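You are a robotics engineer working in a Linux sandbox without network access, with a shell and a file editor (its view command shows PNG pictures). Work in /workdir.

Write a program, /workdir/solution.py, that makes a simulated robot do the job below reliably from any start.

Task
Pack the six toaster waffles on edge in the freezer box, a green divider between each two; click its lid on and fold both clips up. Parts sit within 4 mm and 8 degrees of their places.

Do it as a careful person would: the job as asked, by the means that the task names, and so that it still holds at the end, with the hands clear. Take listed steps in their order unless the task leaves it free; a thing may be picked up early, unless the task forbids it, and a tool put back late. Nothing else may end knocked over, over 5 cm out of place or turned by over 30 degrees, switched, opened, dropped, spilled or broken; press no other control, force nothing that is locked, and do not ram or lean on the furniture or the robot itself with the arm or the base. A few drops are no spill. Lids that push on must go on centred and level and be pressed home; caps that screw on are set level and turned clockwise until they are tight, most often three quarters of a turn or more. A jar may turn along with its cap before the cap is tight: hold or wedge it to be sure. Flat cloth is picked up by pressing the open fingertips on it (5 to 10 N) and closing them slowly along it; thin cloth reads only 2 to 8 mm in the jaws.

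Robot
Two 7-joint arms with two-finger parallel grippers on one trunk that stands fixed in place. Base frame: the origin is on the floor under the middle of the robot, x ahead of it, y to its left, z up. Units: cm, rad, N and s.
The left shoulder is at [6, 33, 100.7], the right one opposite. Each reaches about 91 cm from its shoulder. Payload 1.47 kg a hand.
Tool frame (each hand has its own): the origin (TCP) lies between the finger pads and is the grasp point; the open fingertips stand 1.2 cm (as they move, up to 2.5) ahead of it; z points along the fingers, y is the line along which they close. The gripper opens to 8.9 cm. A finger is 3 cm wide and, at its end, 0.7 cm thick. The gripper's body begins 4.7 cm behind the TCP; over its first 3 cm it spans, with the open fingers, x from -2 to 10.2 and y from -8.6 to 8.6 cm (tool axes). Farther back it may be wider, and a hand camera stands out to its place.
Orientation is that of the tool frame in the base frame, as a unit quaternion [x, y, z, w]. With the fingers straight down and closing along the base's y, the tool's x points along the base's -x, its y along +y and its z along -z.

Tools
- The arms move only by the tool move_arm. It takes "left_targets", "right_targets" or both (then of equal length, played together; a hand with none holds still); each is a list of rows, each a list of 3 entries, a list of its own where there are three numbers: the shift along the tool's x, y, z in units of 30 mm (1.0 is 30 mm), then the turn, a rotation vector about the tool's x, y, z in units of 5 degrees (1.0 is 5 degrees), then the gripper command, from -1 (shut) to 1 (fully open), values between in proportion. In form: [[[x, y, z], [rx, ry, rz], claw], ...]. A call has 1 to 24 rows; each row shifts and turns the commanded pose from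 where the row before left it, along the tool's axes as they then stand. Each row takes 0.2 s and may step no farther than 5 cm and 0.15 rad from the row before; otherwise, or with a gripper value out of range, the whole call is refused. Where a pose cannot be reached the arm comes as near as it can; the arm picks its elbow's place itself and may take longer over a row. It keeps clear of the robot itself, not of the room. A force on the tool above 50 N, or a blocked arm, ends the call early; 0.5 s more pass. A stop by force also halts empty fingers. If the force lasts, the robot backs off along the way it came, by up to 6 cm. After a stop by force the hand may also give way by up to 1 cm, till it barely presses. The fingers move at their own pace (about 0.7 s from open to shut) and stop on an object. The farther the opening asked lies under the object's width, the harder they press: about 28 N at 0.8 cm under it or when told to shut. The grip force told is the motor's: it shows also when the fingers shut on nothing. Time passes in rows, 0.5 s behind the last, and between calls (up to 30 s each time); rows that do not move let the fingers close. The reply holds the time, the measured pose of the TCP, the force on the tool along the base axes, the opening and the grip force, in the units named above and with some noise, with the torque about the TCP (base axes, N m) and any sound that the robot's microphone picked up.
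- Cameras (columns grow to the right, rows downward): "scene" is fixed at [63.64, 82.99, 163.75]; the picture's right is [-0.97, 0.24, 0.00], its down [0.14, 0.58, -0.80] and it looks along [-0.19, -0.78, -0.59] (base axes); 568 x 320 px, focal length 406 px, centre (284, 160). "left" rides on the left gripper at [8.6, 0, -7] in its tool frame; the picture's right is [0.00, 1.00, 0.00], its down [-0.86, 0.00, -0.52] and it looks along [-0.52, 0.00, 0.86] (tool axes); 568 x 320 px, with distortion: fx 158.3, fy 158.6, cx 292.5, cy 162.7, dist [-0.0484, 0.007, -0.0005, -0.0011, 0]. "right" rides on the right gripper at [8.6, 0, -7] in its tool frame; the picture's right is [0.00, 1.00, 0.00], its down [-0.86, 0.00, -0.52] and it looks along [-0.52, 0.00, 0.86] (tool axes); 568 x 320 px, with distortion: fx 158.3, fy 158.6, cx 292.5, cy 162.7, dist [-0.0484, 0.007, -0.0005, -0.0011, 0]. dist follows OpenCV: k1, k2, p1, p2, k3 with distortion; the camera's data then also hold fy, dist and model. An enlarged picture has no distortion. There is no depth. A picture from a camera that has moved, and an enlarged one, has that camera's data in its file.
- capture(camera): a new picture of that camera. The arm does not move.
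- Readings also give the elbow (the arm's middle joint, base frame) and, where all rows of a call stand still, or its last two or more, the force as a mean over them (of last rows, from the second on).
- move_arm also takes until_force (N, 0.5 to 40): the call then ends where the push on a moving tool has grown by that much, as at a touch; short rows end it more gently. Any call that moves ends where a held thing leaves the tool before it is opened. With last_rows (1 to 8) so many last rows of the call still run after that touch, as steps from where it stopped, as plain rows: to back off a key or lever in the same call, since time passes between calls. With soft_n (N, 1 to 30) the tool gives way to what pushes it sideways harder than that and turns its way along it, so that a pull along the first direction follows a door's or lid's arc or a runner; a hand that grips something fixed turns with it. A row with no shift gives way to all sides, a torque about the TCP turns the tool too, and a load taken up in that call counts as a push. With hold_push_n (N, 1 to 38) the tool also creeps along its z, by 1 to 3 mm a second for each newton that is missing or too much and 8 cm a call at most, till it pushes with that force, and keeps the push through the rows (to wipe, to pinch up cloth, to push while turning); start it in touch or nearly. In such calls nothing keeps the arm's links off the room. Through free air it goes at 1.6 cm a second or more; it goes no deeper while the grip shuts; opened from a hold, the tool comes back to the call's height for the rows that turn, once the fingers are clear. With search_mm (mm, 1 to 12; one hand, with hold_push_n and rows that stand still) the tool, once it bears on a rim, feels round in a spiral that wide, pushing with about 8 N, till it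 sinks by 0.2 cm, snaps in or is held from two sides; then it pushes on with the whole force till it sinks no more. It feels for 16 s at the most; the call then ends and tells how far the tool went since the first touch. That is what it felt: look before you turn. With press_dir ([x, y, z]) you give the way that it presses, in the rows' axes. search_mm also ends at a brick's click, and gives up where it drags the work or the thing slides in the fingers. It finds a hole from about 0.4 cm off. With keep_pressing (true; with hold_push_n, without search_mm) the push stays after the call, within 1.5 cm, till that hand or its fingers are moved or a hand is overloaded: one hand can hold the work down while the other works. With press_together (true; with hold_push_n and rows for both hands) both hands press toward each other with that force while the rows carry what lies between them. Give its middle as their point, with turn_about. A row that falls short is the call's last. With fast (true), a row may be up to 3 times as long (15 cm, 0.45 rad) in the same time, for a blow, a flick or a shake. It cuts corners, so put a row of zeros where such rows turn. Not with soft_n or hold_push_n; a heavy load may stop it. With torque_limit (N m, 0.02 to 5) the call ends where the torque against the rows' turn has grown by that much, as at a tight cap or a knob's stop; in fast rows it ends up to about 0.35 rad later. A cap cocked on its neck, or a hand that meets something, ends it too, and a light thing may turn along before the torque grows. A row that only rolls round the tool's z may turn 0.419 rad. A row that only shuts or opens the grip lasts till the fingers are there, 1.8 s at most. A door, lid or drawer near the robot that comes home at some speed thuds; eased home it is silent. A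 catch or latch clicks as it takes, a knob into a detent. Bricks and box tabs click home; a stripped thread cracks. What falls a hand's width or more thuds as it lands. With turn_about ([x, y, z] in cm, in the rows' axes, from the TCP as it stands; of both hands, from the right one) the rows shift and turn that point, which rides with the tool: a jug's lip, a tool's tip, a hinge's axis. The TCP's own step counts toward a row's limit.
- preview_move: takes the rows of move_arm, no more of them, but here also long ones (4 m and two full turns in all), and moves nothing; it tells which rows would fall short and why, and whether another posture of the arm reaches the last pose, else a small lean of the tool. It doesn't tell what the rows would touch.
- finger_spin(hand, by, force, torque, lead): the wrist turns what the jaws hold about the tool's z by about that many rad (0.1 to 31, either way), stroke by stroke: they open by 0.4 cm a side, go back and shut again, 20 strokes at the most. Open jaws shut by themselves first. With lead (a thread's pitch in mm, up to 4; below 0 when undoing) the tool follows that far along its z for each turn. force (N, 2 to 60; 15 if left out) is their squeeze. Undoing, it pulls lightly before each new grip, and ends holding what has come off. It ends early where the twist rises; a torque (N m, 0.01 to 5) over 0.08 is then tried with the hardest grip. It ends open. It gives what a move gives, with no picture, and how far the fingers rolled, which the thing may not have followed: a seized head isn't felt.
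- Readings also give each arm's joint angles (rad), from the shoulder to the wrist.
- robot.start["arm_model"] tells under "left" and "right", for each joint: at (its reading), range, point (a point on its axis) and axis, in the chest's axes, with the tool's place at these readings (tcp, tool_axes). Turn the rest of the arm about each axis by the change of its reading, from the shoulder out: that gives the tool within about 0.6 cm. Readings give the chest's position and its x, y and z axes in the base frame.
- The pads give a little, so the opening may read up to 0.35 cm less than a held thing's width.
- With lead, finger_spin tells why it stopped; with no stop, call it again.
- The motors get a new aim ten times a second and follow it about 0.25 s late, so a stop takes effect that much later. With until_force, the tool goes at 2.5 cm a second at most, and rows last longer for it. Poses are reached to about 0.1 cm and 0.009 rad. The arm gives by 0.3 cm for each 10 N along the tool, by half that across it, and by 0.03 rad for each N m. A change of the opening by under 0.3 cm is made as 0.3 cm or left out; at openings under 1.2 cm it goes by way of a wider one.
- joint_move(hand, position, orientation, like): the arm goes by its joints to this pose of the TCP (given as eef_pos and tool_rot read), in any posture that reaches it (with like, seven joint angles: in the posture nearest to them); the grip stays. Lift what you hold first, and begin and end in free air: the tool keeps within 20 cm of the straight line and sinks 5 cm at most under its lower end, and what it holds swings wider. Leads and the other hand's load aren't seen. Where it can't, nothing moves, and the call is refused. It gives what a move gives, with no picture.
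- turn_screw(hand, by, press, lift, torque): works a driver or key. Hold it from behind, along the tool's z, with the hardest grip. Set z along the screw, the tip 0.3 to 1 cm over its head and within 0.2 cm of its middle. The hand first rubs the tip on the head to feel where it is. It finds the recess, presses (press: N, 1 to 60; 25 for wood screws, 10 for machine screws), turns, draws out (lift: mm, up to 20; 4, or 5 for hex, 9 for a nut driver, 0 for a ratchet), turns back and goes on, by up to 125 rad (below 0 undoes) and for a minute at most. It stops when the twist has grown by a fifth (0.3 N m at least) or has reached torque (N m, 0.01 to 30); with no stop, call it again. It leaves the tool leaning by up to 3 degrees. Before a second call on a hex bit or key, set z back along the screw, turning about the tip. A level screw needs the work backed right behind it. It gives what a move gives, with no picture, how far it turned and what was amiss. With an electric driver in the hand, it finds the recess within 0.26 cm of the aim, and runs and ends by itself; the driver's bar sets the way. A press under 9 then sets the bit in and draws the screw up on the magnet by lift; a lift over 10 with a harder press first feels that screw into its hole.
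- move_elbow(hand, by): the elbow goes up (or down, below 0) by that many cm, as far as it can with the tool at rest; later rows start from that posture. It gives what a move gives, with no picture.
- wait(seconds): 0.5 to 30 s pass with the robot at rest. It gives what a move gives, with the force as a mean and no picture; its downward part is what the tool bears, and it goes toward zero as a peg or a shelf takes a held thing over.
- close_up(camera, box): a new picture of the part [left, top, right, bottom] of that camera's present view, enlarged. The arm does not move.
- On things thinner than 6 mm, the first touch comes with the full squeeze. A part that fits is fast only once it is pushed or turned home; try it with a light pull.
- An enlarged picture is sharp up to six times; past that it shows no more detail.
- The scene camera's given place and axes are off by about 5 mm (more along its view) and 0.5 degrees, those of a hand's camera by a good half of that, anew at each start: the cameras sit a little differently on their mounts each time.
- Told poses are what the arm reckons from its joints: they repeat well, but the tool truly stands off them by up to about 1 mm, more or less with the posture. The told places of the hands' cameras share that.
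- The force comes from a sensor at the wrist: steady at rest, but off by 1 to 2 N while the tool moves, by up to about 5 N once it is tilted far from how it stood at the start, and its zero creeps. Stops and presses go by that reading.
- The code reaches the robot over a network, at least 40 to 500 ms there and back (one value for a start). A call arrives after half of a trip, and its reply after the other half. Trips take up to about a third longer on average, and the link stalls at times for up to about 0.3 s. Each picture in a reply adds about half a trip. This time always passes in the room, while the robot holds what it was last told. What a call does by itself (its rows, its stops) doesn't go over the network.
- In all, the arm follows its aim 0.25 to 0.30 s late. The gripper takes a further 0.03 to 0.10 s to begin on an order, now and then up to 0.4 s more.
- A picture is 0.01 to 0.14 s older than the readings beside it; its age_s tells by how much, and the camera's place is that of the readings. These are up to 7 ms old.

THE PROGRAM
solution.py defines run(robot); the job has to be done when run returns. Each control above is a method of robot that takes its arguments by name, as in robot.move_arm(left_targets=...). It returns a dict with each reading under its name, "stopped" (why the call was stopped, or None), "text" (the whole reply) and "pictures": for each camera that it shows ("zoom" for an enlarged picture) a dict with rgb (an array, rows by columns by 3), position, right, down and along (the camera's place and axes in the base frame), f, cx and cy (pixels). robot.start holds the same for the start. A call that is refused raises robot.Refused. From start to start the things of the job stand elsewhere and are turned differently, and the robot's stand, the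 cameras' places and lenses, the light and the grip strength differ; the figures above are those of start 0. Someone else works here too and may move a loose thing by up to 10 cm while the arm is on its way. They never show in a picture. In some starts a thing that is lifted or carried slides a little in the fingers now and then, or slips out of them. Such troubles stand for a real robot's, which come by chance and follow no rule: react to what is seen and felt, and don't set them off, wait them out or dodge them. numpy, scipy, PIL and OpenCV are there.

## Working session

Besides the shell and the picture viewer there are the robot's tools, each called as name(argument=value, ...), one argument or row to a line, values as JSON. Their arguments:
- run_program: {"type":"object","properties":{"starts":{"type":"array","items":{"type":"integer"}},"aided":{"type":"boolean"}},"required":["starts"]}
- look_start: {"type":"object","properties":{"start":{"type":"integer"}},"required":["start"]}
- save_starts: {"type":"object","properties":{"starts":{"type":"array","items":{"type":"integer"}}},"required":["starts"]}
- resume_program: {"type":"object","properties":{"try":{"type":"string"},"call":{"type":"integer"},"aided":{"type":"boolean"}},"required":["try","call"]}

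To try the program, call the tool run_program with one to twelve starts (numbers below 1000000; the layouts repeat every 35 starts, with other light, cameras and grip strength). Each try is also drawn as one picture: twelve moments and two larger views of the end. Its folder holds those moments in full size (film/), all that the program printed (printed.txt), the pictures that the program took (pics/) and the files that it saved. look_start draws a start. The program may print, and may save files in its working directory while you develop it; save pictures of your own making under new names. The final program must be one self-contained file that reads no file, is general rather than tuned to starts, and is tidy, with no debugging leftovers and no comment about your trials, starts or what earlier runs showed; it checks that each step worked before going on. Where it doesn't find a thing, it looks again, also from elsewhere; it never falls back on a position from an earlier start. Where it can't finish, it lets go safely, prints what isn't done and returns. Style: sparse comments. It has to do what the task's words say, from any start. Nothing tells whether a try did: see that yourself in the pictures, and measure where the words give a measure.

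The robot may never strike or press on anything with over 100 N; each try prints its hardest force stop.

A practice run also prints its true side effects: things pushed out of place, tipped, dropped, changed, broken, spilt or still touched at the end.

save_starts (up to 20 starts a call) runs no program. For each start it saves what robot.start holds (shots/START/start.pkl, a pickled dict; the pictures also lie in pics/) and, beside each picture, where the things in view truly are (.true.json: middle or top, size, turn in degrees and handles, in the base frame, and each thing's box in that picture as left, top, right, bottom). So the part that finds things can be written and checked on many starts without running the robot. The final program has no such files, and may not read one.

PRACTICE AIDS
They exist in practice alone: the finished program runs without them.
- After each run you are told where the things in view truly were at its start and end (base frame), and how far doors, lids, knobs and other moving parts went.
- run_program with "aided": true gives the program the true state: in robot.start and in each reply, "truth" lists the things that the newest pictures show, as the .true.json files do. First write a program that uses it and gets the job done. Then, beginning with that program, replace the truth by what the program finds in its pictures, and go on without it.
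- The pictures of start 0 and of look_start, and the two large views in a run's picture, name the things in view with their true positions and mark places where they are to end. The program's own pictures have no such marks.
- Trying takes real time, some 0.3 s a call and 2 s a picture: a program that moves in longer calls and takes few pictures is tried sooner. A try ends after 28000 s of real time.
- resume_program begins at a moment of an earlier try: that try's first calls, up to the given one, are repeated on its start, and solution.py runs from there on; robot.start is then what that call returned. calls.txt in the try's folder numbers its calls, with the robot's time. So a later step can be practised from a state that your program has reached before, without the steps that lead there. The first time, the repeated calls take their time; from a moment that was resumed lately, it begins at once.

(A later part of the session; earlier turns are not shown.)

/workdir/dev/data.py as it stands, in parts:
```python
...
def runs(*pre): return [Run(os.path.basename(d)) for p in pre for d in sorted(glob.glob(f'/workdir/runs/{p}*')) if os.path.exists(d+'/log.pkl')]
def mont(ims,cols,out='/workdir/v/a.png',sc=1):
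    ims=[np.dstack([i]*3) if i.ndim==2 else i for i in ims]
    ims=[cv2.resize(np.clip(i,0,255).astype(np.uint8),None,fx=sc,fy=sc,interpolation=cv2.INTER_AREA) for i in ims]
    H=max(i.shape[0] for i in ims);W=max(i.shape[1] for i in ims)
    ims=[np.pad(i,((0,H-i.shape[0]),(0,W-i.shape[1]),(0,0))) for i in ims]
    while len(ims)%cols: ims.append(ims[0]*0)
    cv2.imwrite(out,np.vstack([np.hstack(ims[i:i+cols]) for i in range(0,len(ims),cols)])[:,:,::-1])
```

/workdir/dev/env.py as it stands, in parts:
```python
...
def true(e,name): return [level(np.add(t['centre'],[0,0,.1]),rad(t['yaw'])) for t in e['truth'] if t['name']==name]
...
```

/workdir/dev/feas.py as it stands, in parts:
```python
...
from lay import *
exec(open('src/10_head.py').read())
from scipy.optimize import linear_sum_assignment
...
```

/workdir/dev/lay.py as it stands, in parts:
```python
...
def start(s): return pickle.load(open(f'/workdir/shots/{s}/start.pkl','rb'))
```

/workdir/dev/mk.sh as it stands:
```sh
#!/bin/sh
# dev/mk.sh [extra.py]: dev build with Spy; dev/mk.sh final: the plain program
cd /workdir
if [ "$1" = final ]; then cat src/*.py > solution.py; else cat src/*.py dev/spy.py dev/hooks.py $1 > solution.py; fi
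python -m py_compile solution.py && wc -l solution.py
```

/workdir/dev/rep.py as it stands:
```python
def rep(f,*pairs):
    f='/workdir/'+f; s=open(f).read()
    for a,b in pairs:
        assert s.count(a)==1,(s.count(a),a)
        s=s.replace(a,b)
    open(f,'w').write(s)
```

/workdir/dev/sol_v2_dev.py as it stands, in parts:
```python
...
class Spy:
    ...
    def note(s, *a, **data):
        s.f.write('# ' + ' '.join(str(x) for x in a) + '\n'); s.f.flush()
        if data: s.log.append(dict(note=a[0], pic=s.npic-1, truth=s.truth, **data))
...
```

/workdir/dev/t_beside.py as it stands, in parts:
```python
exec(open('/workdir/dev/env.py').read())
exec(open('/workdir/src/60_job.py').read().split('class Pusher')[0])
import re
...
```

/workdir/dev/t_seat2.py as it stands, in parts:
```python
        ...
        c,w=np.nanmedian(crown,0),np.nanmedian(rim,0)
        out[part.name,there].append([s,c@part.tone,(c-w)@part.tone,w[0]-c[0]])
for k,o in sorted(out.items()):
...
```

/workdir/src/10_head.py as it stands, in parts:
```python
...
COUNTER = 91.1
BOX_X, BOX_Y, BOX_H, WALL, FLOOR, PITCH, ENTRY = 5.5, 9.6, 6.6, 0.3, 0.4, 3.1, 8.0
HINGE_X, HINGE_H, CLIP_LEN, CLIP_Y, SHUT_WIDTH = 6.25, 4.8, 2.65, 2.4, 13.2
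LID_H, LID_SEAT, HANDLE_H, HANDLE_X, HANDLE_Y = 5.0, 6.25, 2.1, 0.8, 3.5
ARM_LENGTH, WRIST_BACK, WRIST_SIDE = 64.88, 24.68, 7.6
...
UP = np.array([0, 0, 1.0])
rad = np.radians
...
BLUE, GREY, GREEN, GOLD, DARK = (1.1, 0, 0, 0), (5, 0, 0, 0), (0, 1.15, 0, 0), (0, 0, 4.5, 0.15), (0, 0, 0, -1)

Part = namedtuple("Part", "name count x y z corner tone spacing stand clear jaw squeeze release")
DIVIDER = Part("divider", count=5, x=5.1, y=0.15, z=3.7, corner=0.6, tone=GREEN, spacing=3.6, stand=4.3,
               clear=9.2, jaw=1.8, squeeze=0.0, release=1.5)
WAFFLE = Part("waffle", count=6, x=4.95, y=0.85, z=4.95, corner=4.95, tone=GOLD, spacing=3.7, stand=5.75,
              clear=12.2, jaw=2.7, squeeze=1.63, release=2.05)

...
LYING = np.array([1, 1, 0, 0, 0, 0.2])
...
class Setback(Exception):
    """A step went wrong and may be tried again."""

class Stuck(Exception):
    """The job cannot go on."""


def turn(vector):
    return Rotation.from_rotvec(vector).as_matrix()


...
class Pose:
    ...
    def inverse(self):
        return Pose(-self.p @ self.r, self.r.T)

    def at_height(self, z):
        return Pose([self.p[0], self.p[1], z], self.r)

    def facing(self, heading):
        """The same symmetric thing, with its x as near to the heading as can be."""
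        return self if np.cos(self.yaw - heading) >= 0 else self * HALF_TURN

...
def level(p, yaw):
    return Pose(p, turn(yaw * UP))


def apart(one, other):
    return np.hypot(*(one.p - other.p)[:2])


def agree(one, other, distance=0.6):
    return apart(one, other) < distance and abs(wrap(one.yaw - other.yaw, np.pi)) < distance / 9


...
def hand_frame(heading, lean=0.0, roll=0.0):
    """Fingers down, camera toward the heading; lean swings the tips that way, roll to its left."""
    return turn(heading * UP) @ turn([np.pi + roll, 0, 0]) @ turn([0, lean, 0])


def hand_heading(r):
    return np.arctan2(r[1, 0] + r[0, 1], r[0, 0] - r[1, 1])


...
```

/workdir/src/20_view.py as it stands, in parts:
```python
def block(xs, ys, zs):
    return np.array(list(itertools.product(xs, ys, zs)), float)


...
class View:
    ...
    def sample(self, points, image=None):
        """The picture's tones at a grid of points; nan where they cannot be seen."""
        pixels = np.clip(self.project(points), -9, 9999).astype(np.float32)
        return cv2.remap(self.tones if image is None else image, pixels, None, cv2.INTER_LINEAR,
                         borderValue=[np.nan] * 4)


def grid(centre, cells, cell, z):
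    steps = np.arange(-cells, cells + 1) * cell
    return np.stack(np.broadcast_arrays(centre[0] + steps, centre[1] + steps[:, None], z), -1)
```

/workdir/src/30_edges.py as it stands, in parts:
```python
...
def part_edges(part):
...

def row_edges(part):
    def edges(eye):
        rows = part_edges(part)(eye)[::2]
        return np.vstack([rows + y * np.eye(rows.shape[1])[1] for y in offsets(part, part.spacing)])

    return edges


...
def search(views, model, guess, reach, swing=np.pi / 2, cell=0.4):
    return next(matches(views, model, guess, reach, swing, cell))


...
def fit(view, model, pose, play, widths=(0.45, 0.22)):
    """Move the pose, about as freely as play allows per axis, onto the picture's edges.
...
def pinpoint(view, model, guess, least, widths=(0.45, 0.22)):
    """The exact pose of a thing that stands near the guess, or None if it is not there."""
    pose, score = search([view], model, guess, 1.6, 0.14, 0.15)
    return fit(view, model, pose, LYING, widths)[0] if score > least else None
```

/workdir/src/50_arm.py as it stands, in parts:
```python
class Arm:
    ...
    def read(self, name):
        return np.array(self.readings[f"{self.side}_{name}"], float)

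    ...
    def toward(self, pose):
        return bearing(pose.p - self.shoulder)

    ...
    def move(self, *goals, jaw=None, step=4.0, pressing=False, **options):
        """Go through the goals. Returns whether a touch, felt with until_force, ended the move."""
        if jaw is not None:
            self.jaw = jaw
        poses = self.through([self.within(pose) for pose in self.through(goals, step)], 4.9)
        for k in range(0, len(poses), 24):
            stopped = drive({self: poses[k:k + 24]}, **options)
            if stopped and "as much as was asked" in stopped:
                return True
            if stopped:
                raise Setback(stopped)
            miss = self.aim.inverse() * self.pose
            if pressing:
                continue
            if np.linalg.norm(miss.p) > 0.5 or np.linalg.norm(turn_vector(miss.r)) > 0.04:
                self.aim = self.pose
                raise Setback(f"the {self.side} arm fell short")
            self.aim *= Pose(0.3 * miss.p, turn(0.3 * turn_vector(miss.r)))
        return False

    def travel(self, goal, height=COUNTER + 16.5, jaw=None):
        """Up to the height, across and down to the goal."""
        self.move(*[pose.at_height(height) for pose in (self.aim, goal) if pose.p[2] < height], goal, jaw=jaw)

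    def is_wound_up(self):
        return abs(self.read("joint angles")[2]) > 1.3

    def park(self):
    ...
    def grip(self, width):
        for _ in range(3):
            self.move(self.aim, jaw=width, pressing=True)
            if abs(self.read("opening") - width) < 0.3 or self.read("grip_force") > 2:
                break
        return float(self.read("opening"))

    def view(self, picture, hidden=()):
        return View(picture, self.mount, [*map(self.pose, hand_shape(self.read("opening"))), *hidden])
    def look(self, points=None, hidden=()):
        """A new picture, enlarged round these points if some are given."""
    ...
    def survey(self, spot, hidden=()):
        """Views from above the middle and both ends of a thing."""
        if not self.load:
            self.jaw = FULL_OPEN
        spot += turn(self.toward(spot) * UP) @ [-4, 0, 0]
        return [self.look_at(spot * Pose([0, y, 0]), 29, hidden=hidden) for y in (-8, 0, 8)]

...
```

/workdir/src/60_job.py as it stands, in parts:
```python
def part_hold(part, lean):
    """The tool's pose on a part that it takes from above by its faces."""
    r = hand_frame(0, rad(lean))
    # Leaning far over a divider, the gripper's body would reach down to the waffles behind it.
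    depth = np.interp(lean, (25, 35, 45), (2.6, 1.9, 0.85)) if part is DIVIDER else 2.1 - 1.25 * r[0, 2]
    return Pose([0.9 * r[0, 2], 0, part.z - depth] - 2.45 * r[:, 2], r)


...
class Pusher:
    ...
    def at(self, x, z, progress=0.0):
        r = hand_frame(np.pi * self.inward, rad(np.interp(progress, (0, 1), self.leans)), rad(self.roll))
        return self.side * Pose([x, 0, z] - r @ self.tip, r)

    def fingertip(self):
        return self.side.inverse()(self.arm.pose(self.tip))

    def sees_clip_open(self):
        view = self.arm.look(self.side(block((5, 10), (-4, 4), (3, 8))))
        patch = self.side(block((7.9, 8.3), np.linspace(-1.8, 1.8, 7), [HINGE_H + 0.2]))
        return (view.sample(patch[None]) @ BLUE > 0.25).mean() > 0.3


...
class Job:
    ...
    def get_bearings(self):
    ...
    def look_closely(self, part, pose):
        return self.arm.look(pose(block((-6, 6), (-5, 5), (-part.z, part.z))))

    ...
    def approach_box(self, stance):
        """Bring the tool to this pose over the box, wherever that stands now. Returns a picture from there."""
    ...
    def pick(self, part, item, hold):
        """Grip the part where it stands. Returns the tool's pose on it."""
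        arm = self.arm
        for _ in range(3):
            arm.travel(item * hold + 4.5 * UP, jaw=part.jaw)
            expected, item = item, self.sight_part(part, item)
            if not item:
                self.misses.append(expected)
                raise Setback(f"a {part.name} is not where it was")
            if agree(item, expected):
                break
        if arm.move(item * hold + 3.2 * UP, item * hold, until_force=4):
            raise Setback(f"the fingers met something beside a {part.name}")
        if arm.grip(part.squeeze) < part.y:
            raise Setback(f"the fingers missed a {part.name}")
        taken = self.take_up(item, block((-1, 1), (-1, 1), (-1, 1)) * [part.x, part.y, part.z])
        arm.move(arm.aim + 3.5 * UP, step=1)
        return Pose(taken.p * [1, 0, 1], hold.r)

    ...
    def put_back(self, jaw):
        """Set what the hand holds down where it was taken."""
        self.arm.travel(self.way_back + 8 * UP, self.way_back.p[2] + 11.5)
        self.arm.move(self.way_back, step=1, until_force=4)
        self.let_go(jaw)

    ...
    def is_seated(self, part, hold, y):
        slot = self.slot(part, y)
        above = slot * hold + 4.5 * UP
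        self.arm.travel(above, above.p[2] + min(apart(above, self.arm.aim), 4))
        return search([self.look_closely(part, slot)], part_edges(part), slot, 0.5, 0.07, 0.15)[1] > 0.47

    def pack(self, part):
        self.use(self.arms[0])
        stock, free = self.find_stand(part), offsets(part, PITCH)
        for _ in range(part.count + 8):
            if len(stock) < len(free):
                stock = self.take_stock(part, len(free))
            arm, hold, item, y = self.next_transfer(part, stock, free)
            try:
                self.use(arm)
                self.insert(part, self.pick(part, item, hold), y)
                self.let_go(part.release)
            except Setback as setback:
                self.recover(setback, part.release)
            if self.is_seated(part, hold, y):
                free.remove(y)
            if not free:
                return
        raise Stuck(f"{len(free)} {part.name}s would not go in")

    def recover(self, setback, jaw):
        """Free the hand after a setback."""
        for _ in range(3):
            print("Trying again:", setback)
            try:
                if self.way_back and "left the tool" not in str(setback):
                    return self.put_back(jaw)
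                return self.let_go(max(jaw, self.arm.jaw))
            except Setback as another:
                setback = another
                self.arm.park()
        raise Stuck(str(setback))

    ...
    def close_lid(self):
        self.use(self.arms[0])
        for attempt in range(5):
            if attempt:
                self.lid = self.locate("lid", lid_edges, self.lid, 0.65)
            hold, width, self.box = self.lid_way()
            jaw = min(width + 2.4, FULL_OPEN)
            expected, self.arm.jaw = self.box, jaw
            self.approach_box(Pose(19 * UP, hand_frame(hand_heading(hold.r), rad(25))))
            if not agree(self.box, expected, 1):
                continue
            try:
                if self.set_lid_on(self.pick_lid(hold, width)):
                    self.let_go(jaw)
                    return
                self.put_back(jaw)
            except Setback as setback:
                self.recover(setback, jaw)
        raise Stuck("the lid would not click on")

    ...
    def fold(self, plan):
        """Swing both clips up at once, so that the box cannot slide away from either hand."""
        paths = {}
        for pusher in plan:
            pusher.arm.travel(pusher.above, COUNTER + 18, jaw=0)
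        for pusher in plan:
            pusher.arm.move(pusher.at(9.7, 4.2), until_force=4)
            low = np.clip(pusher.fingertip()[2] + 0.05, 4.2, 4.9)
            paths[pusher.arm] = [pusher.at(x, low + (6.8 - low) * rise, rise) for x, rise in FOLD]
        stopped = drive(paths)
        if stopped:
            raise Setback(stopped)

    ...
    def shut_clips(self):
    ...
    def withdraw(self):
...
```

```bash
cd /workdir && cat > /tmp/e.py <<'E'
exec(open('/workdir/dev/rep.py').read())
rep('src/10_head.py',
('''"name count x y z corner tone spacing''','''"name count x y z corner tone tint spacing'''),
('''tone=GREEN, spacing=3.6, stand=4.3,
               clear''','''tone=GREEN, tint=0.6, spacing=3.6,
               stand=4.3, clear'''),
('''tone=GOLD, spacing=3.7, stand=5.75,
              clear''','''tone=GOLD, tint=1.75, spacing=3.7,
              stand=5.75, clear'''),
('''class Stuck(Exception):''','''class Slip(Setback):
    """The held thing has slipped out of the fingers."""


class Stuck(Exception):'''))
rep('src/30_edges.py',
('''    pose, score = search([view], model, guess, 1.6, 0.14, 0.15)
    return fit(view, model, pose, LYING, widths)[0] if score > least else None
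''','''    for _ in range(3):
        pose, score = search([view], model, guess, 1.6, 0.14, 0.15)
        if agree(pose, guess, 1) and score > least:
            return fit(view, model, pose, LYING, widths)[0]
        guess = pose
    return None
'''),
('''def row_edges(part):''','''def turned_edges(model, r):
    def edges(eye):
        rows = model(eye @ r)
        return np.hstack([rows[:, :9] @ np.kron(np.eye(3), r.T), rows[:, 9:]])

    return edges


def row_edges(part):'''))
rep('src/50_arm.py',
('''            if stopped:
                raise Setback(stopped)
            miss''','''            if stopped:
                raise (Slip if "left the tool" in stopped else Setback)(stopped)
            miss'''),
('''        return abs(self.read("joint angles")[2]) > 1.3
''','''        """Whether the elbow has swung aside or the upper arm has rolled over."""
        elbow = level(self.shoulder, self.toward(self.pose)).inverse()(self.read("elbow"))
        return abs(elbow[1]) > 10 or abs(self.read("joint angles")[2]) > 1.3
'''))
rep('src/60_job.py',
('''        view = self.arm.look(self.side(block((5, 10), (-4, 4), (3, 8))))
''','''        # With the camera on the outer side, the fingers hide the clip till the hand has risen.
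        self.arm.move(self.at(10, 7 if self.inward else 15, 1))
        view = self.arm.look(self.side(block((5, 10), (-4, 4), (3, 8))))
'''),
('''        return search([self.look_closely(part, slot)], part_edges(part), slot, 0.5, 0.07, 0.15)[1] > 0.47
''','''        crown = self.look_closely(part, slot).sample(slot(grid((1, 0), 5, 0.08, part.z)))
        return (crown @ part.tone > part.tint).mean() > 0.15

    def retrieve(self, y, home):
        """Take a divider that has fallen askew into the box back to its holder."""
        slot, lies = self.slot(DIVIDER, y), []
        views = self.arm.survey(slot)
        for tilt in (0, 27, 36, 45, -27, -36, -45):
            r = turn([0, -rad(tilt), 0])
            model, guess = turned_edges(part_edges(DIVIDER), r), slot + WEDGED * bool(tilt) * UP
            pose, score = search(views, model, guess, 2.2, 0.1, 0.15)
            lies.append((score, tilt, pose * Pose(r=r)))
        score, tilt, pose = max(lies)
        if score > 0.35 and (tilt or not agree(pose, slot)):
            hold = self.grasp(DIVIDER, pose, part_hold(DIVIDER, np.clip(20 - tilt, 10, 45)))
            self.arm.move(self.arm.aim + 6 * UP)
            self.way_back = home.facing(slot.yaw) * hold + 0.6 * UP
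            self.put_back(DIVIDER.release)
'''),
('''            if agree(item, expected):
                break
        if arm.move(item * hold + 3.2 * UP, item * hold, until_force=4):
''','''            if agree(item, expected):
                break
        return self.grasp(part, item, hold)

    def grasp(self, part, item, hold):
        arm = self.arm
        if arm.move(item * hold + 3.2 * UP, item * hold, until_force=4):
'''),
('''            hold = self.grasp(DIVIDER, pose, part_hold(DIVIDER, np.clip(20 - tilt, 10, 45)))
''','''            hold = part_hold(DIVIDER, np.clip(20 - tilt, 10, 45))
            self.arm.travel(pose * hold + 6 * UP, jaw=DIVIDER.jaw)
            self.grasp(DIVIDER, pose, hold)
'''),
('''            except Setback as setback:
                self.recover(setback, part.release)
            if self.is_seated''','''            except Setback as setback:
                self.recover(setback, part.release)
                if not isinstance(setback, Slip) or apart(arm.pose, self.slot(part, y)) > 6:
                    continue
                if part is DIVIDER:
                    self.retrieve(y, item)
            if self.is_seated'''),
('''if self.way_back and "left the tool" not in str(setback):''','''if self.way_back and not isinstance(setback, Slip):'''),
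('''            self.approach_box(Pose(19 * UP, hand_frame(hand_heading(hold.r), rad(25))))
''','''            if apart(self.lid, self.box) > 5:
                self.approach_box(Pose(19 * UP, hand_frame(hand_heading(hold.r), rad(25))))
'''),
('''            except Setback as setback:
                self.recover(setback, jaw)
''','''            except Setback as setback:
                if isinstance(setback, Slip):
                    fallen = self.arm.pose * hold.inverse()
                    self.lid = level(fallen.p, fallen.yaw).at_height(COUNTER + LID_SEAT * (apart(fallen, self.box) < 5))
                self.recover(setback, jaw)
'''),
('''            pusher.arm.travel(pusher.above, COUNTER + 18, jaw=0)
        for pusher in plan:
            pusher.arm.move(pusher.at(9.7, 4.2), until_force=4)
''','''            pusher.arm.travel(pusher.above + 7 * UP, COUNTER + 18, jaw=0)
            pusher.arm.move(pusher.above, pusher.at(9.7, 4.2), until_force=4)
            if pusher.fingertip()[2] > 7:
                raise Setback("a hand met something above its clip")
'''))
E
python /tmp/e.py && sed -i 's/^LID_H, LID_SEAT/WEDGED = 3.6\nLID_H, LID_SEAT/' src/10_head.py && dev/mk.sh && python - <<'E'
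s=open('/workdir/dev/t_seat2.py').read()
s=s.replace("out[part.name,there].append([s,","out[part.name,there].append([(v.sample(slot(grid((1,0),5,.08,part.z)))@part.tone>part.tint).mean(),s,")
open('/workdir/dev/t_seat2.py','w').write(s)
E
python dev/t_seat2.py 021 022 023 2>&1 | grep -v Warn;  grep -h -A4 '# clip_plan' runs/02[12]*/log.txt | grep -c STOP
```

```text
1134 solution.py
('divider', False) 12 min [ 0.    0.02 -0.02 -0.06 -0.06] [ 0.    0.04 -0.02 -0.06 -0.03] max [0.11 0.2  0.54 0.02 0.02] [0.54 0.64 1.01 0.97 0.23]
('divider', True) 134 min [ 0.18  0.56  0.93  0.6  -0.05] [ 0.18  0.61  0.96  0.61 -0.02] max [0.62 0.93 1.13 1.16 0.23] [0.75 0.93 1.14 1.17 0.25]
('waffle', False) 26 min [ 0.    0.28  0.91 -0.25 -0.05] [ 0.    0.32  0.92 -0.12 -0.04] max [0.   0.43 1.23 0.02 0.01] [0.   0.47 1.28 0.02 0.01]
('waffle', True) 137 min [1.   0.67 2.31 1.02 0.54] [1.   0.71 2.31 1.06 0.55] max [1.   0.98 3.12 2.15 0.9 ] [1.   0.98 3.18 2.25 0.9 ]
5
```

```bash
cd /workdir && sed -i 's/grid((1, 0), 5, 0.08, part.z)/grid((1, 0), 7, 0.08, part.z)/; s/part.tint).mean() > 0.15/part.tint).mean() > 0.1/' src/60_job.py && sed -i 's/grid((1,0),5,.08/grid((1,0),7,.08/' dev/t_seat2.py && python dev/t_seat2.py 021 022 023 2>&1 | grep -v Warn | cut -c1-170; cat > dev/x_drops.py <<'E'

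def experiment(robot):
    rng = np.random.default_rng(int(abs(robot.start['left_eef_pos'][0]) * 100))
    done = []
    lead_in, fold, move = Job.lead_in, Job.fold, Arm.move
    def lead_in2(self, hold, slot):
        y = round(self.box.inverse()(slot.p)[1] / PITCH)
        if y in done: return lead_in(self, hold, slot)
        done.append(y); h = [-.6, .3, 1, 2, None][len(done) - 1]
        if h is not None:
            corner = Pose([-DIVIDER.x, 0, -DIVIDER.z])
            at = lambda h: slot * corner * Pose([.45, 0, BOX_H - FLOOR + h], turn([0, -rad(7), 0])) * corner.inverse() * hold
            self.arm.move(at(2)); self.arm.move(at(h), step=.25, until_force=3)
        self.arm.grip(1.0); robot.note('DROP', h)
        raise Slip(f'DROP {h}')
    def move2(self, *goals, **k):
        if self.load and k.get('step') == 1 and k.get('until_force') and 'lid' in done and 'dropped' not in done:
            done.append('dropped'); move(self, goals[0] + rng.uniform(1, 3.5) * UP); self.grip(min(self.jaw + 2.2, 8.9)); raise Slip('DROP lid')
        return move(self, *goals, **k)
    def fold2(self, plan):
        for p in plan: p.arm.travel(p.above, COUNTER + 18, jaw=0)
        for p in plan: print('open?', p.inward, p.leans, p.roll, p.sees_clip_open())
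        fold(self, plan)
    Job.lead_in, Job.fold, Arm.move = lead_in2, fold2, move2
    job = Job(robot)
    try:
        job.get_bearings(); job.pack(DIVIDER); done.append('lid'); job.close_lid(); job.shut_clips(); print('Done')
    except (Stuck, Setback) as e: print('Stopped', e)
    job.withdraw()
E
dev/mk.sh dev/x_drops.py
```

```text
('divider', False) 12 min [ 0.    0.02 -0.02 -0.06 -0.06] [ 0.    0.04 -0.02 -0.06 -0.03] max [0.14 0.2  0.54 0.02 0.02] [0.4  0.64 1.01 0.97 0.23]
('divider', True) 134 min [ 0.14  0.56  0.93  0.6  -0.05] [ 0.14  0.61  0.96  0.61 -0.02] max [0.48 0.93 1.13 1.16 0.23] [0.63 0.93 1.14 1.17 0.25]
('waffle', False) 26 min [ 0.    0.28  0.91 -0.25 -0.05] [ 0.    0.32  0.92 -0.12 -0.04] max [0.   0.43 1.23 0.02 0.01] [0.   0.47 1.28 0.02 0.01]
('waffle', True) 137 min [0.98 0.67 2.31 1.02 0.54] [1.   0.71 2.31 1.06 0.55] max [1.   0.98 3.12 2.15 0.9 ] [1.   0.98 3.18 2.25 0.9 ]
1163 solution.py
```

run_program(
  starts=[2034,2030,2015,2016,2008],
  aided=true,
)

```text
start 2034: the program ran to its end; ended at 425 s after 271 calls; force stops 0; side effects: none; picture: runs/024_start2034/film.png
truly, at the start (base frame, cm): freezer box middle [57.7, -21.5, 94.3], turned -47.0 degrees; divider middle [41.4, -19.8, 95.3], turned -32.0 degrees; divider middle [43.3, -16.7, 95.3], turned -32.0 degrees; divider middle [45.2, -13.6, 95.3], turned -32.0 degrees; divider middle [47.1, -10.6, 95.3], turned -32.0 degrees; divider middle [49.0, -7.5, 95.3], turned -32.0 degrees; toaster waffle middle [29.0, -10.0, 96.7], turned -45.0 degrees; toaster waffle middle [31.6, -7.3, 96.7], turned -45.0 degrees; toaster waffle middle [34.2, -4.7, 96.7], turned -45.0 degrees; toaster waffle middle [36.9, -2.1, 96.7], turned -45.0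 degrees; toaster waffle middle [39.5, 0.5, 96.7], turned -45.0 degrees; toaster waffle middle [42.1, 3.1, 96.7], turned -45.0 degrees; freezer box lid middle [68.3, -36.2, 94.5], turned -59.0 degrees; toast rack middle [35.5, -3.4, 93.2], turned -45.0 degrees; batter bowl middle [52.8, 13.0, 95.5], turned -135.0 degrees; divider holder middle [45.2, -13.6, 92.4], turned -32.0 degrees
truly, at the end (base frame, cm): freezer box middle [59.1, -21.4, 94.3], turned -48.0 degrees; divider middle [63.7, -17.2, 95.1], turned -48.0 degrees; divider middle [61.4, -19.4, 95.1], turned -48.0 degrees; divider middle [59.1, -21.5, 95.1], turned -48.0 degrees; divider middle [56.8, -23.6, 95.1], turned -48.0 degrees; divider middle [57.2, -23.2, 98.9], turned -47.0 degrees; toaster waffle middle [29.0, -10.0, 96.7], turned -45.0 degrees; toaster waffle middle [31.6, -7.3, 96.7], turned -45.0 degrees; toaster waffle middle [34.2, -4.7, 96.7], turned -45.0 degrees; toaster waffle middle [36.9, -2.1, 96.7], turned -45.0 degrees; toaster waffle middle [39.5, 0.5, 96.7], turned -45.0 degrees; toaster waffle middle [42.1, 3.1, 96.7], turned -45.0 degrees; freezer box lid middle [59.1, -21.4, 100.7], turned -47.0 degrees; left box clip middle [54.9, -16.8, 97.4], turned to -0.0 degrees (shut 0.0, open 90.0); right box clip middle [63.3, -26.0, 97.4], turned to 0.0 degrees (shut 0.0, open 90.0); divider holder middle [45.2, -13.6, 92.4], turned -32.0 degrees
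truly, parts that move: left box clip turns from 0 (shut) to 90 (open) degrees: 90 at the start, -0 to 90 on the way, -0 at the end; right box clip turns from 0 (shut) to 90 (open) degrees: 90 at the start, 0 to 90 on the way, 0 at the end
Trying again: DROP -0.6
Trying again: DROP 0.3
Trying again: DROP 1
Trying again: DROP 2
Trying again: DROP None
Trying again: DROP lid
open? 0 (0, 0) 0 True
open? 1 (45, 45) 0 True
Done

start 2030: the program ran to its end; ended at 374 s after 263 calls; force stops 0; side effects: freeze rack tipped; freeze rack on the floor; freeze waffle on the floor; freeze waffle on the floor; freeze waffle on the floor; freeze waffle on the floor; picture: runs/024_start2030/film.png
truly, at the start (base frame, cm): freezer box middle [60.1, -22.3, 94.3], turned -38.0 degrees; divider middle [46.8, -12.5, 95.3], turned -39.0 degrees; divider middle [49.0, -9.7, 95.3], turned -39.0 degrees; divider middle [51.3, -6.8, 95.3], turned -39.0 degrees; divider middle [53.5, -4.0, 95.3], turned -39.0 degrees; divider middle [55.7, -1.2, 95.3], turned -39.0 degrees; toaster waffle middle [32.7, -5.3, 96.7], turned -49.0 degrees; toaster waffle middle [35.5, -2.9, 96.7], turned -49.0 degrees; toaster waffle middle [38.3, -0.4, 96.7], turned -49.0 degrees; toaster waffle middle [41.1, 2.0, 96.7], turned -49.0 degrees; toaster waffle middle [43.9, 4.4, 96.7], turned -49.0 degrees; toaster waffle middle [46.7, 6.8, 96.7], turned -49.0 degrees; freezer box lid middle [78.6, -36.2, 94.5], turned -116.0 degrees; left box clip middle [53.9, -17.6, 95.9], turned to 90.0 degrees (shut 0.0, open 90.0); toast rack middle [39.7, 0.8, 93.2], turned -49.0 degrees; divider holder middle [51.3, -6.8, 92.4], turned -39.0 degrees
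truly, at the end (base frame, cm): freezer box middle [42.9, -4.3, 94.3], turned -59.0 degrees; divider middle [46.4, -2.1, 91.8], turned -149.0 degrees; divider middle [40.5, -5.7, 91.5], turned -149.0 degrees; divider middle [41.2, -5.3, 95.3], turned -59.0 degrees; divider middle [40.5, -6.5, 98.5], turned -37.0 degrees; divider middle [37.5, -7.5, 95.4], turned -59.0 degrees; toaster waffle middle [18.6, 10.7, 5.5], turned 51.0 degrees; toaster waffle middle [18.2, 20.3, 3.7], turned -148.0 degrees; toaster waffle middle [14.9, 24.9, 3.7], turned 167.0 degrees; toaster waffle middle [14.8, 28.6, 3.4], turned 160.0 degrees; toaster waffle middle [18.2, 33.3, 2.7], turned 157.0 degrees; toaster waffle middle [22.8, 64.1, 0.9], turned -130.0 degrees; freezer box lid middle [74.5, -41.2, 94.5], turned -114.0 degrees; right box clip middle [46.8, -11.0, 95.9], turned to 90.0 degrees (shut 0.0, open 90.0); batter bowl middle [56.4, 16.5, 95.5], turned -135.0 degrees
truly, parts that move: left box clip turns from 0 (shut) to 90 (open) degrees: 90 at the start, 90 to 90 on the way, 90 at the end; right box clip turns from 0 (shut) to 90 (open) degrees: 90 at the start, 90 to 90 on the way, 90 at the end
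Trying again: DROP -0.6
Trying again: DROP 0.3
Trying again: DROP 1
Trying again: DROP 2
Trying again: DROP None
Trying again: stopped in row 4 (right hand): the held thing left the tool; the commanded pose is now the measured one
Trying again: the lid is not where it was
Trying again: the box is not where it was
Trying again: DROP lid
Trying again: the box is not where it was
Stopped the lid would not click on

start 2015: the program ran to its end; ended at 321 s after 205 calls; force stops 0; side effects: none; picture: runs/024_start2015/film.png
truly, at the start (base frame, cm): freezer box middle [65.4, -31.2, 94.3], turned -50.0 degrees; divider middle [47.3, -26.8, 95.3], turned -54.0 degrees; divider middle [50.2, -24.7, 95.3], turned -54.0 degrees; divider middle [53.1, -22.6, 95.3], turned -54.0 degrees; divider middle [56.0, -20.4, 95.3], turned -54.0 degrees; divider middle [58.9, -18.3, 95.3], turned -54.0 degrees; toaster waffle middle [36.3, -18.1, 96.7], turned -46.0 degrees; toaster waffle middle [39.0, -15.6, 96.7], turned -46.0 degrees; toaster waffle middle [41.7, -13.0, 96.7], turned -46.0 degrees; toaster waffle middle [44.3, -10.5, 96.7], turned -46.0 degrees; toaster waffle middle [47.0, -7.9, 96.7], turned -46.0 degrees; toaster waffle middle [49.7, -5.3, 96.7], turned -46.0 degrees; freezer box lid middle [78.0, -45.1, 94.5], turned 149.0 degrees; toast rack middle [43.0, -11.7, 93.2], turned -46.0 degrees; batter bowl middle [59.9, 5.9, 95.5], turned -135.0 degrees; divider holder middle [53.1, -22.6, 92.4], turned -54.0 degrees
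truly, at the end (base frame, cm): freezer box middle [58.1, -39.7, 94.3], turned -50.0 degrees; divider middle [62.9, -35.7, 95.1], turned -50.0 degrees; divider middle [60.4, -36.7, 96.5], turned -139.0 degrees; divider middle [58.1, -39.8, 95.1], turned -50.0 degrees; divider middle [55.9, -42.3, 98.6], turned -55.0 degrees; divider middle [59.7, -17.7, 95.3], turned -54.0 degrees; toaster waffle middle [36.3, -18.1, 96.7], turned -46.0 degrees; toaster waffle middle [39.0, -15.6, 96.7], turned -46.0 degrees; toaster waffle middle [41.7, -13.0, 96.7], turned -46.0 degrees; toaster waffle middle [44.3, -10.5, 96.7], turned -46.0 degrees; toaster waffle middle [47.0, -7.9, 96.7], turned -46.0 degrees; toaster waffle middle [49.7, -5.3, 96.7], turned -46.0 degrees; freezer box lid middle [78.0, -45.1, 94.5], turned 149.0 degrees; left box clip middle [53.0, -33.7, 95.9], turned to 90.0 degrees (shut 0.0, open 90.0); right box clip middle [63.1, -45.7, 95.9], turned to 90.0 degrees (shut 0.0, open 90.0); divider holder middle [53.9, -22.0, 92.4], turned -54.0 degrees
truly, parts that move: left box clip turns from 0 (shut) to 90 (open) degrees: 90 at the start, 89.9 to 90 on the way, 90 at the end; right box clip turns from 0 (shut) to 90 (open) degrees: 90 at the start, 90 to 90 on the way, 90 at the end
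Trying again: DROP -0.6
Trying again: DROP 0.3
Trying again: DROP 1
Trying again: stopped in row 4 (right hand): the held thing left the tool; the commanded pose is now the measured one
Trying again: DROP 2
Stopped the box cannot be made out

start 2016: the program ran to its end; ended at 170 s after 111 calls; force stops 0; side effects: none; picture: runs/024_start2016/film.png
truly, at the start (base frame, cm): freezer box middle [58.2, -27.3, 94.3], turned -44.0 degrees; divider middle [40.2, -17.8, 95.3], turned -48.0 degrees; divider middle [42.9, -15.4, 95.3], turned -48.0 degrees; divider middle [45.6, -13.0, 95.3], turned -48.0 degrees; divider middle [48.3, -10.6, 95.3], turned -48.0 degrees; divider middle [50.9, -8.2, 95.3], turned -48.0 degrees; toaster waffle middle [29.4, -11.2, 96.7], turned -45.0 degrees; toaster waffle middle [32.0, -8.6, 96.7], turned -45.0 degrees; toaster waffle middle [34.6, -6.0, 96.7], turned -45.0 degrees; toaster waffle middle [37.3, -3.4, 96.7], turned -45.0 degrees; toaster waffle middle [39.9, -0.8, 96.7], turned -45.0 degrees; toaster waffle middle [42.5, 1.8, 96.7], turned -45.0 degrees; freezer box lid middle [76.9, -42.1, 94.5], turned 55.0 degrees; toast rack middle [36.0, -4.7, 93.2], turned -45.0 degrees; batter bowl middle [52.8, 13.0, 95.5], turned -135.0 degrees; divider holder middle [45.6, -13.0, 92.4], turned -48.0 degrees
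truly, at the end (base frame, cm): freezer box middle [51.2, -36.3, 94.3], turned -43.0 degrees; divider middle [55.7, -32.2, 96.5], turned -133.0 degrees; divider middle [53.5, -34.0, 98.8], turned -41.0 degrees; divider middle [51.3, -36.3, 95.1], turned -43.0 degrees; divider middle [48.6, -10.2, 95.3], turned -49.0 degrees; divider middle [51.4, -7.9, 95.3], turned -49.0 degrees; toaster waffle middle [29.4, -11.2, 96.7], turned -45.0 degrees; toaster waffle middle [32.0, -8.6, 96.7], turned -45.0 degrees; toaster waffle middle [34.6, -6.0, 96.7], turned -45.0 degrees; toaster waffle middle [37.3, -3.4, 96.7], turned -45.0 degrees; toaster waffle middle [39.9, -0.8, 96.7], turned -45.0 degrees; toaster waffle middle [42.5, 1.8, 96.7], turned -45.0 degrees; freezer box lid middle [76.9, -42.1, 94.5], turned 55.0 degrees; left box clip middle [45.5, -31.0, 95.9], turned to 90.0 degrees (shut 0.0, open 90.0); right box clip middle [56.9, -41.7, 95.9], turned to 90.0 degrees (shut 0.0, open 90.0)
truly, parts that move: left box clip turns from 0 (shut) to 90 (open) degrees: 90 at the start, 90 to 90 on the way, 90 at the end; right box clip turns from 0 (shut) to 90 (open) degrees: 90 at the start, 90 to 90 on the way, 90 at the end
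Trying again: DROP -0.6
Trying again: DROP 0.3
Trying again: DROP 1
Stopped the box cannot be made out

start 2008: the program ran to its end; ended at 229 s after 149 calls; force stops 0; side effects: none; picture: runs/024_start2008/film.png
truly, at the start (base frame, cm): freezer box middle [64.8, -24.1, 94.3], turned -28.0 degrees; divider middle [48.2, -17.4, 95.3], turned -46.0 degrees; divider middle [50.8, -14.9, 95.3], turned -46.0 degrees; divider middle [53.4, -12.4, 95.3], turned -46.0 degrees; divider middle [56.0, -9.9, 95.3], turned -46.0 degrees; divider middle [58.6, -7.4, 95.3], turned -46.0 degrees; toaster waffle middle [37.7, -10.2, 96.7], turned -43.0 degrees; toaster waffle middle [40.3, -7.5, 96.7], turned -43.0 degrees; toaster waffle middle [42.8, -4.8, 96.7], turned -43.0 degrees; toaster waffle middle [45.3, -2.1, 96.7], turned -43.0 degrees; toaster waffle middle [47.9, 0.6, 96.7], turned -43.0 degrees; toaster waffle middle [50.4, 3.3, 96.7], turned -43.0 degrees; freezer box lid middle [85.7, -40.2, 94.5], turned 36.0 degrees; toast rack middle [44.1, -3.5, 93.2], turned -43.0 degrees; left box clip middle [57.9, -20.4, 95.9], turned to 90.0 degrees (shut 0.0, open 90.0); divider holder middle [53.4, -12.4, 92.4], turned -46.0 degrees
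truly, at the end (base frame, cm): freezer box middle [64.7, -35.9, 94.3], turned -14.0 degrees; divider middle [66.2, -29.9, 98.8], turned -14.0 degrees; divider middle [65.0, -36.8, 95.1], turned -42.0 degrees; divider middle [53.6, -12.9, 95.3], turned -46.0 degrees; divider middle [63.5, -39.6, 99.4], turned -25.0 degrees; divider middle [58.5, -7.6, 95.3], turned -46.0 degrees; toaster waffle middle [37.7, -10.2, 96.7], turned -43.0 degrees; toaster waffle middle [40.3, -7.5, 96.7], turned -43.0 degrees; toaster waffle middle [42.8, -4.8, 96.7], turned -43.0 degrees; toaster waffle middle [45.3, -2.1, 96.7], turned -43.0 degrees; toaster waffle middle [47.9, 0.6, 96.7], turned -43.0 degrees; toaster waffle middle [50.4, 3.3, 96.7], turned -43.0 degrees; freezer box lid middle [85.8, -40.3, 94.5], turned 36.0 degrees; left box clip middle [57.1, -34.0, 95.9], turned to 90.0 degrees (shut 0.0, open 90.0)
truly, parts that move: left box clip turns from 0 (shut) to 90 (open) degrees: 90 at the start, 90 to 90 on the way, 90 at the end; right box clip turns from 0 (shut) to 90 (open) degrees: 90 at the start, 90 to 90 on the way, 90 at the end
Trying again: DROP -0.6
Trying again: DROP 0.3
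Trying again: DROP 1
Trying again: DROP 2
Stopped the box cannot be made out
```

```bash
cd /workdir; cat > dev/t_drop.py <<'E'
exec(open('/workdir/dev/env.py').read())
import re
for r in runs(*sys.argv[1:]):
    L=open(r.dir+'/log.txt').read().split('\n'); print(r.name)
    for i,l in enumerate(L):
        if not l.startswith('# DROP'): continue
        j=next(k for k in range(i,len(L)) if L[k].startswith('# retrieve'))
        k=[int(m.split()[-1]) for m in L[i:j] if ' pic ' in m][0]
        e=[e for e in r.log if e.get('note') and e['pic']==k][0]
        b=true(e,'freezer box')[0].at_height(COUNTER).facing(-.7); y=float(L[j].split()[3])
        D=[(b.inverse()(np.add(t['centre'],[0,0,.1])),t) for t in e['truth'] if t['name']=='divider']
        p,t=min(D,key=lambda d:np.hypot(d[0][0],d[0][1]-y))
        print('  h',l[7:].ljust(4),'pic',k,'y',y,'at',(p-[0,y,0]).round(1),'tilt',t.get('tilt'),t.get('foot_top_z'),'|',*[m.split()[-1][1:-1] for m in L[i:j] if m.startswith('# search')],'|',*[m.split()[1]+('!' if 'RAISED' in m else '') for m in L[i:j+1] if m.startswith(('# grasp','# put_back','# retr'))])
E
python dev/t_drop.py 024
```

```text
024_start2008
  h -0.6 pic 13 y 6.2 at [-0.5  0.   8.7] tilt 16 [94.8, 104.7] | .24 .29 .27 .24 .27 .27 .25 | retrieve
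  h 0.3  pic 19 y 3.1 at [-0.7  0.   5.5] tilt 90 [91.4, 101.6] | .16 .22 .21 .20 .14 .16 .14 | retrieve
  h 1    pic 32 y 0.0 at [-0.1  0.   8.4] tilt 37 [93.4, 105.5] | .15 .38 .41 .28 .29 .34 .27 | grasp put_back retrieve
  h 2    pic 38 y -3.1 at [-0.2 -0.7  8.4] tilt 35 [93.5, 105.4] | .16 .30 .25 .26 .28 .27 .23 | retrieve
024_start2015
  h -0.6 pic 16 y 6.2 at [0.8 0.  7.6] tilt 42 [92.4, 104.8] | .20 .19 .33 .36 .23 .19 .16 | grasp put_back retrieve
  h 0.3  pic 28 y 3.1 at [-0.8 -0.   5.5] tilt 90 [91.4, 101.6] | .30 .21 .21 .18 .12 .13 .23 | retrieve
  h 1    pic 34 y 0.0 at [ 0.6 -0.1  7.6] tilt 38 [92.5, 104.7] | .25 .34 .45 .41 .39 .38 .30 | grasp put_back retrieve
  h 2    pic 50 y -3.1 at [0.5 0.1 7.6] tilt 38 [92.5, 104.7] | .23 .24 .34 .29 .31 .31 .22 | retrieve
024_start2016
  h -0.6 pic 16 y 6.2 at [0.5 0.  5.5] tilt 90 [91.4, 101.6] | .11 .19 .16 .14 .17 .15 .15 | retrieve
  h 0.3  pic 22 y 3.1 at [-0.5  0.   8.7] tilt 17 [94.6, 104.8] | .15 .21 .16 .16 .18 .19 .20 | retrieve
  h 1    pic 28 y 0.0 at [-0.4 -0.1  8.9] tilt 10 [95.4, 104.4] | .17 .27 .21 .22 .26 .24 .28 | retrieve
024_start2030
  h -0.6 pic 16 y 6.2 at [-0.2  0.   5.5] tilt 90 [91.4, 101.6] | .13 .23 .20 .20 .23 .19 .20 | retrieve
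  h 0.3  pic 22 y 3.1 at [0.6 0.  7.6] tilt 40 [92.5, 104.7] | .18 .22 .31 .33 .29 .24 .20 | retrieve
  h 1    pic 28 y 0.0 at [0.5 0.  7.6] tilt 39 [92.5, 104.7] | .23 .36 .42 .43 .33 .31 .30 | grasp put_back retrieve
  h 2    pic 41 y -3.1 at [0.1 0.3 0.5] tilt 90 [91.4, 91.7] | .19 .24 .25 .31 .30 .30 .31 | retrieve
  h None pic 47 y -6.2 at [-0.   0.   4.4] tilt 0 [91.7, 99.1] | .26 .13 .21 .25 .23 .22 .19 | retrieve
024_start2034
  h -0.6 pic 16 y 6.2 at [0.5 0.  7.6] tilt 38 [92.5, 104.7] | .23 .35 .44 .41 .37 .34 .28 | grasp put_back retrieve
  h 0.3  pic 28 y 3.1 at [ 0.  -0.1  4.1] tilt 0 [91.4, 98.8] | .36 .15 .22 .26 .14 .23 .28 | retrieve
  h 1    pic 34 y 0.0 at [-0.5 -0.1  8.8] tilt 13 [95.0, 104.6] | .29 .28 .24 .24 .24 .25 .27 | retrieve
  h 2    pic 40 y -3.1 at [0.5 0.  7.6] tilt 39 [92.5, 104.7] | .23 .32 .41 .39 .40 .37 .27 | grasp put_back retrieve
  h None pic 52 y -6.2 at [0.  3.  4.1] tilt 0 [91.4, 98.8] | .33 .27 .25 .26 .24 .23 .22 | retrieve
```

```bash
cd /workdir
cat > dev/t_hull.py <<'E'
exec(open('/workdir/dev/env.py').read())
import re
ims=[]
UPRIGHT=Pose(r=turn([np.pi/2,0,0]))
def lie(views,slot):
    cells,cell=40,.25
    def hull(y):
        points=(slot*Pose([0,y,0])*UPRIGHT)(grid((0,3),cells,cell,0))
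        return np.nan_to_num(np.fmin.reduce([v.sample(points)@GREEN for v in views]))*(points[...,2]>COUNTER)
    best=[]
    for y in np.arange(-1.5,1.6,.15):
        h=np.float32(np.clip(hull(y),0,.8)-.4)
        for tilt in range(-75,105,4):
            k=np.float32((abs(grid((0,0),26,cell,0)@turn(rad(tilt)*UP))<=[DIVIDER.x,DIVIDER.z+.2,0]).all(-1))
            _,s,_,at=cv2.minMaxLoc(cv2.matchTemplate(h,k/k.sum()/.4,cv2.TM_CCORR))
            best.append((s,y,tilt,(at[0]+26-cells)*cell,(at[1]+26-cells)*cell+3+4.1))
    b=max(best); ims.append(cv2.resize(hull(b[1])[::-1]*220,None,fx=2,fy=2)); return b
for r in runs(*sys.argv[1:]):
    L=open(r.dir+'/log.txt').read().split('\n'); print(r.name)
    for i,l in enumerate(L):
        if not l.startswith('# DROP'): continue
        j=next(k for k in range(i,len(L)) if L[k].startswith('# retrieve'))
        K=[int(m.split()[-1]) for m in L[i:j] if ' pic ' in m][:3]
        E=[[e for e in r.log if e.get('note') and e['pic']==k][0] for k in K]; e=E[0]
        b=true(e,'freezer box')[0].at_height(COUNTER).facing(-.7); y=float(L[j].split()[3])
        D=[(b.inverse()(np.add(t['centre'],[0,0,.1])),t) for t in e['truth'] if t['name']=='divider']
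        p,t=min(D,key=lambda d:np.hypot(d[0][0],d[0][1]-y))
        s,yy,tilt,x,z=lie([view(r,e) for e in E],b*Pose([0,y,4.1]))
        print('  true',(p-[0,y,0]).round(1),t.get('tilt'),' seen',np.array([x,yy,z]).round(1),tilt,'score %.2f'%s)
mont(ims,7)
E
rm -f v/a.png; time python dev/t_hull.py 024
```

```text
024_start2008
  true [-0.5  0.   8.7] 16  seen [-0.5 -0.2  8.8] 17 score 0.74
  true [-0.7  0.   5.5] 90  seen [-0.5 -0.3  5.8] 89 score 0.66
  true [-0.1  0.   8.4] 37  seen [ 1.  -0.5  5.4] 89 score 1.00
  true [-0.2 -0.7  8.4] 35  seen [ 0.5 -0.2  5.6] -75 score 0.95
024_start2015
  true [0.8 0.  7.6] 42  seen [0.2 0.1 7.6] 41 score 0.20
  true [-0.8 -0.   5.5] 90  seen [-0.8 -0.   6.4] 89 score 0.07
  true [ 0.6 -0.1  7.6] 38  seen [ 0.5 -0.   8.1] 37 score 0.47
  true [0.5 0.1 7.6] 38  seen [0.2 0.1 8.1] 37 score 0.32
024_start2016
  true [0.5 0.  5.5] 90  seen [0.2 0.1 5.6] 89 score 0.97
  true [-0.5  0.   8.7] 17  seen [-0.5  0.1  8.8] 17 score 0.97
  true [-0.4 -0.1  8.9] 10  seen [-0.2 -0.   9.1] 13 score 0.97
024_start2030
  true [-0.2  0.   5.5] 90  seen [-0.2  0.1  5.8] 89 score 0.90
  true [0.6 0.  7.6] 40  seen [ 0.5 -0.   8.1] 41 score 0.85
  true [0.5 0.  7.6] 39  seen [ 0.2 -0.   7.8] 37 score 0.90
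  true [0.1 0.3 0.5] 90  seen [0.8 1.5 5.1] 89 score 1.00
  true [-0.   0.   4.4] 0  seen [0.  0.3 5.1] 89 score 0.86
024_start2034
  true [0.5 0.  7.6] 38  seen [0.5 0.1 7.6] 37 score 0.88
  true [ 0.  -0.1  4.1] 0  seen [ 0.  -0.2  4.8] 1 score 0.38
  true [-0.5 -0.1  8.8] 13  seen [-0.5 -0.   9.1] 13 score 0.91
  true [0.5 0.  7.6] 39  seen [ 0.5 -0.   8.1] 37 score 0.83
  true [0.  3.  4.1] 0  seen [0.  1.5 7.4] -7 score 0.95
real	0m11.980s
user	0m11.883s
sys	0m0.084s
```

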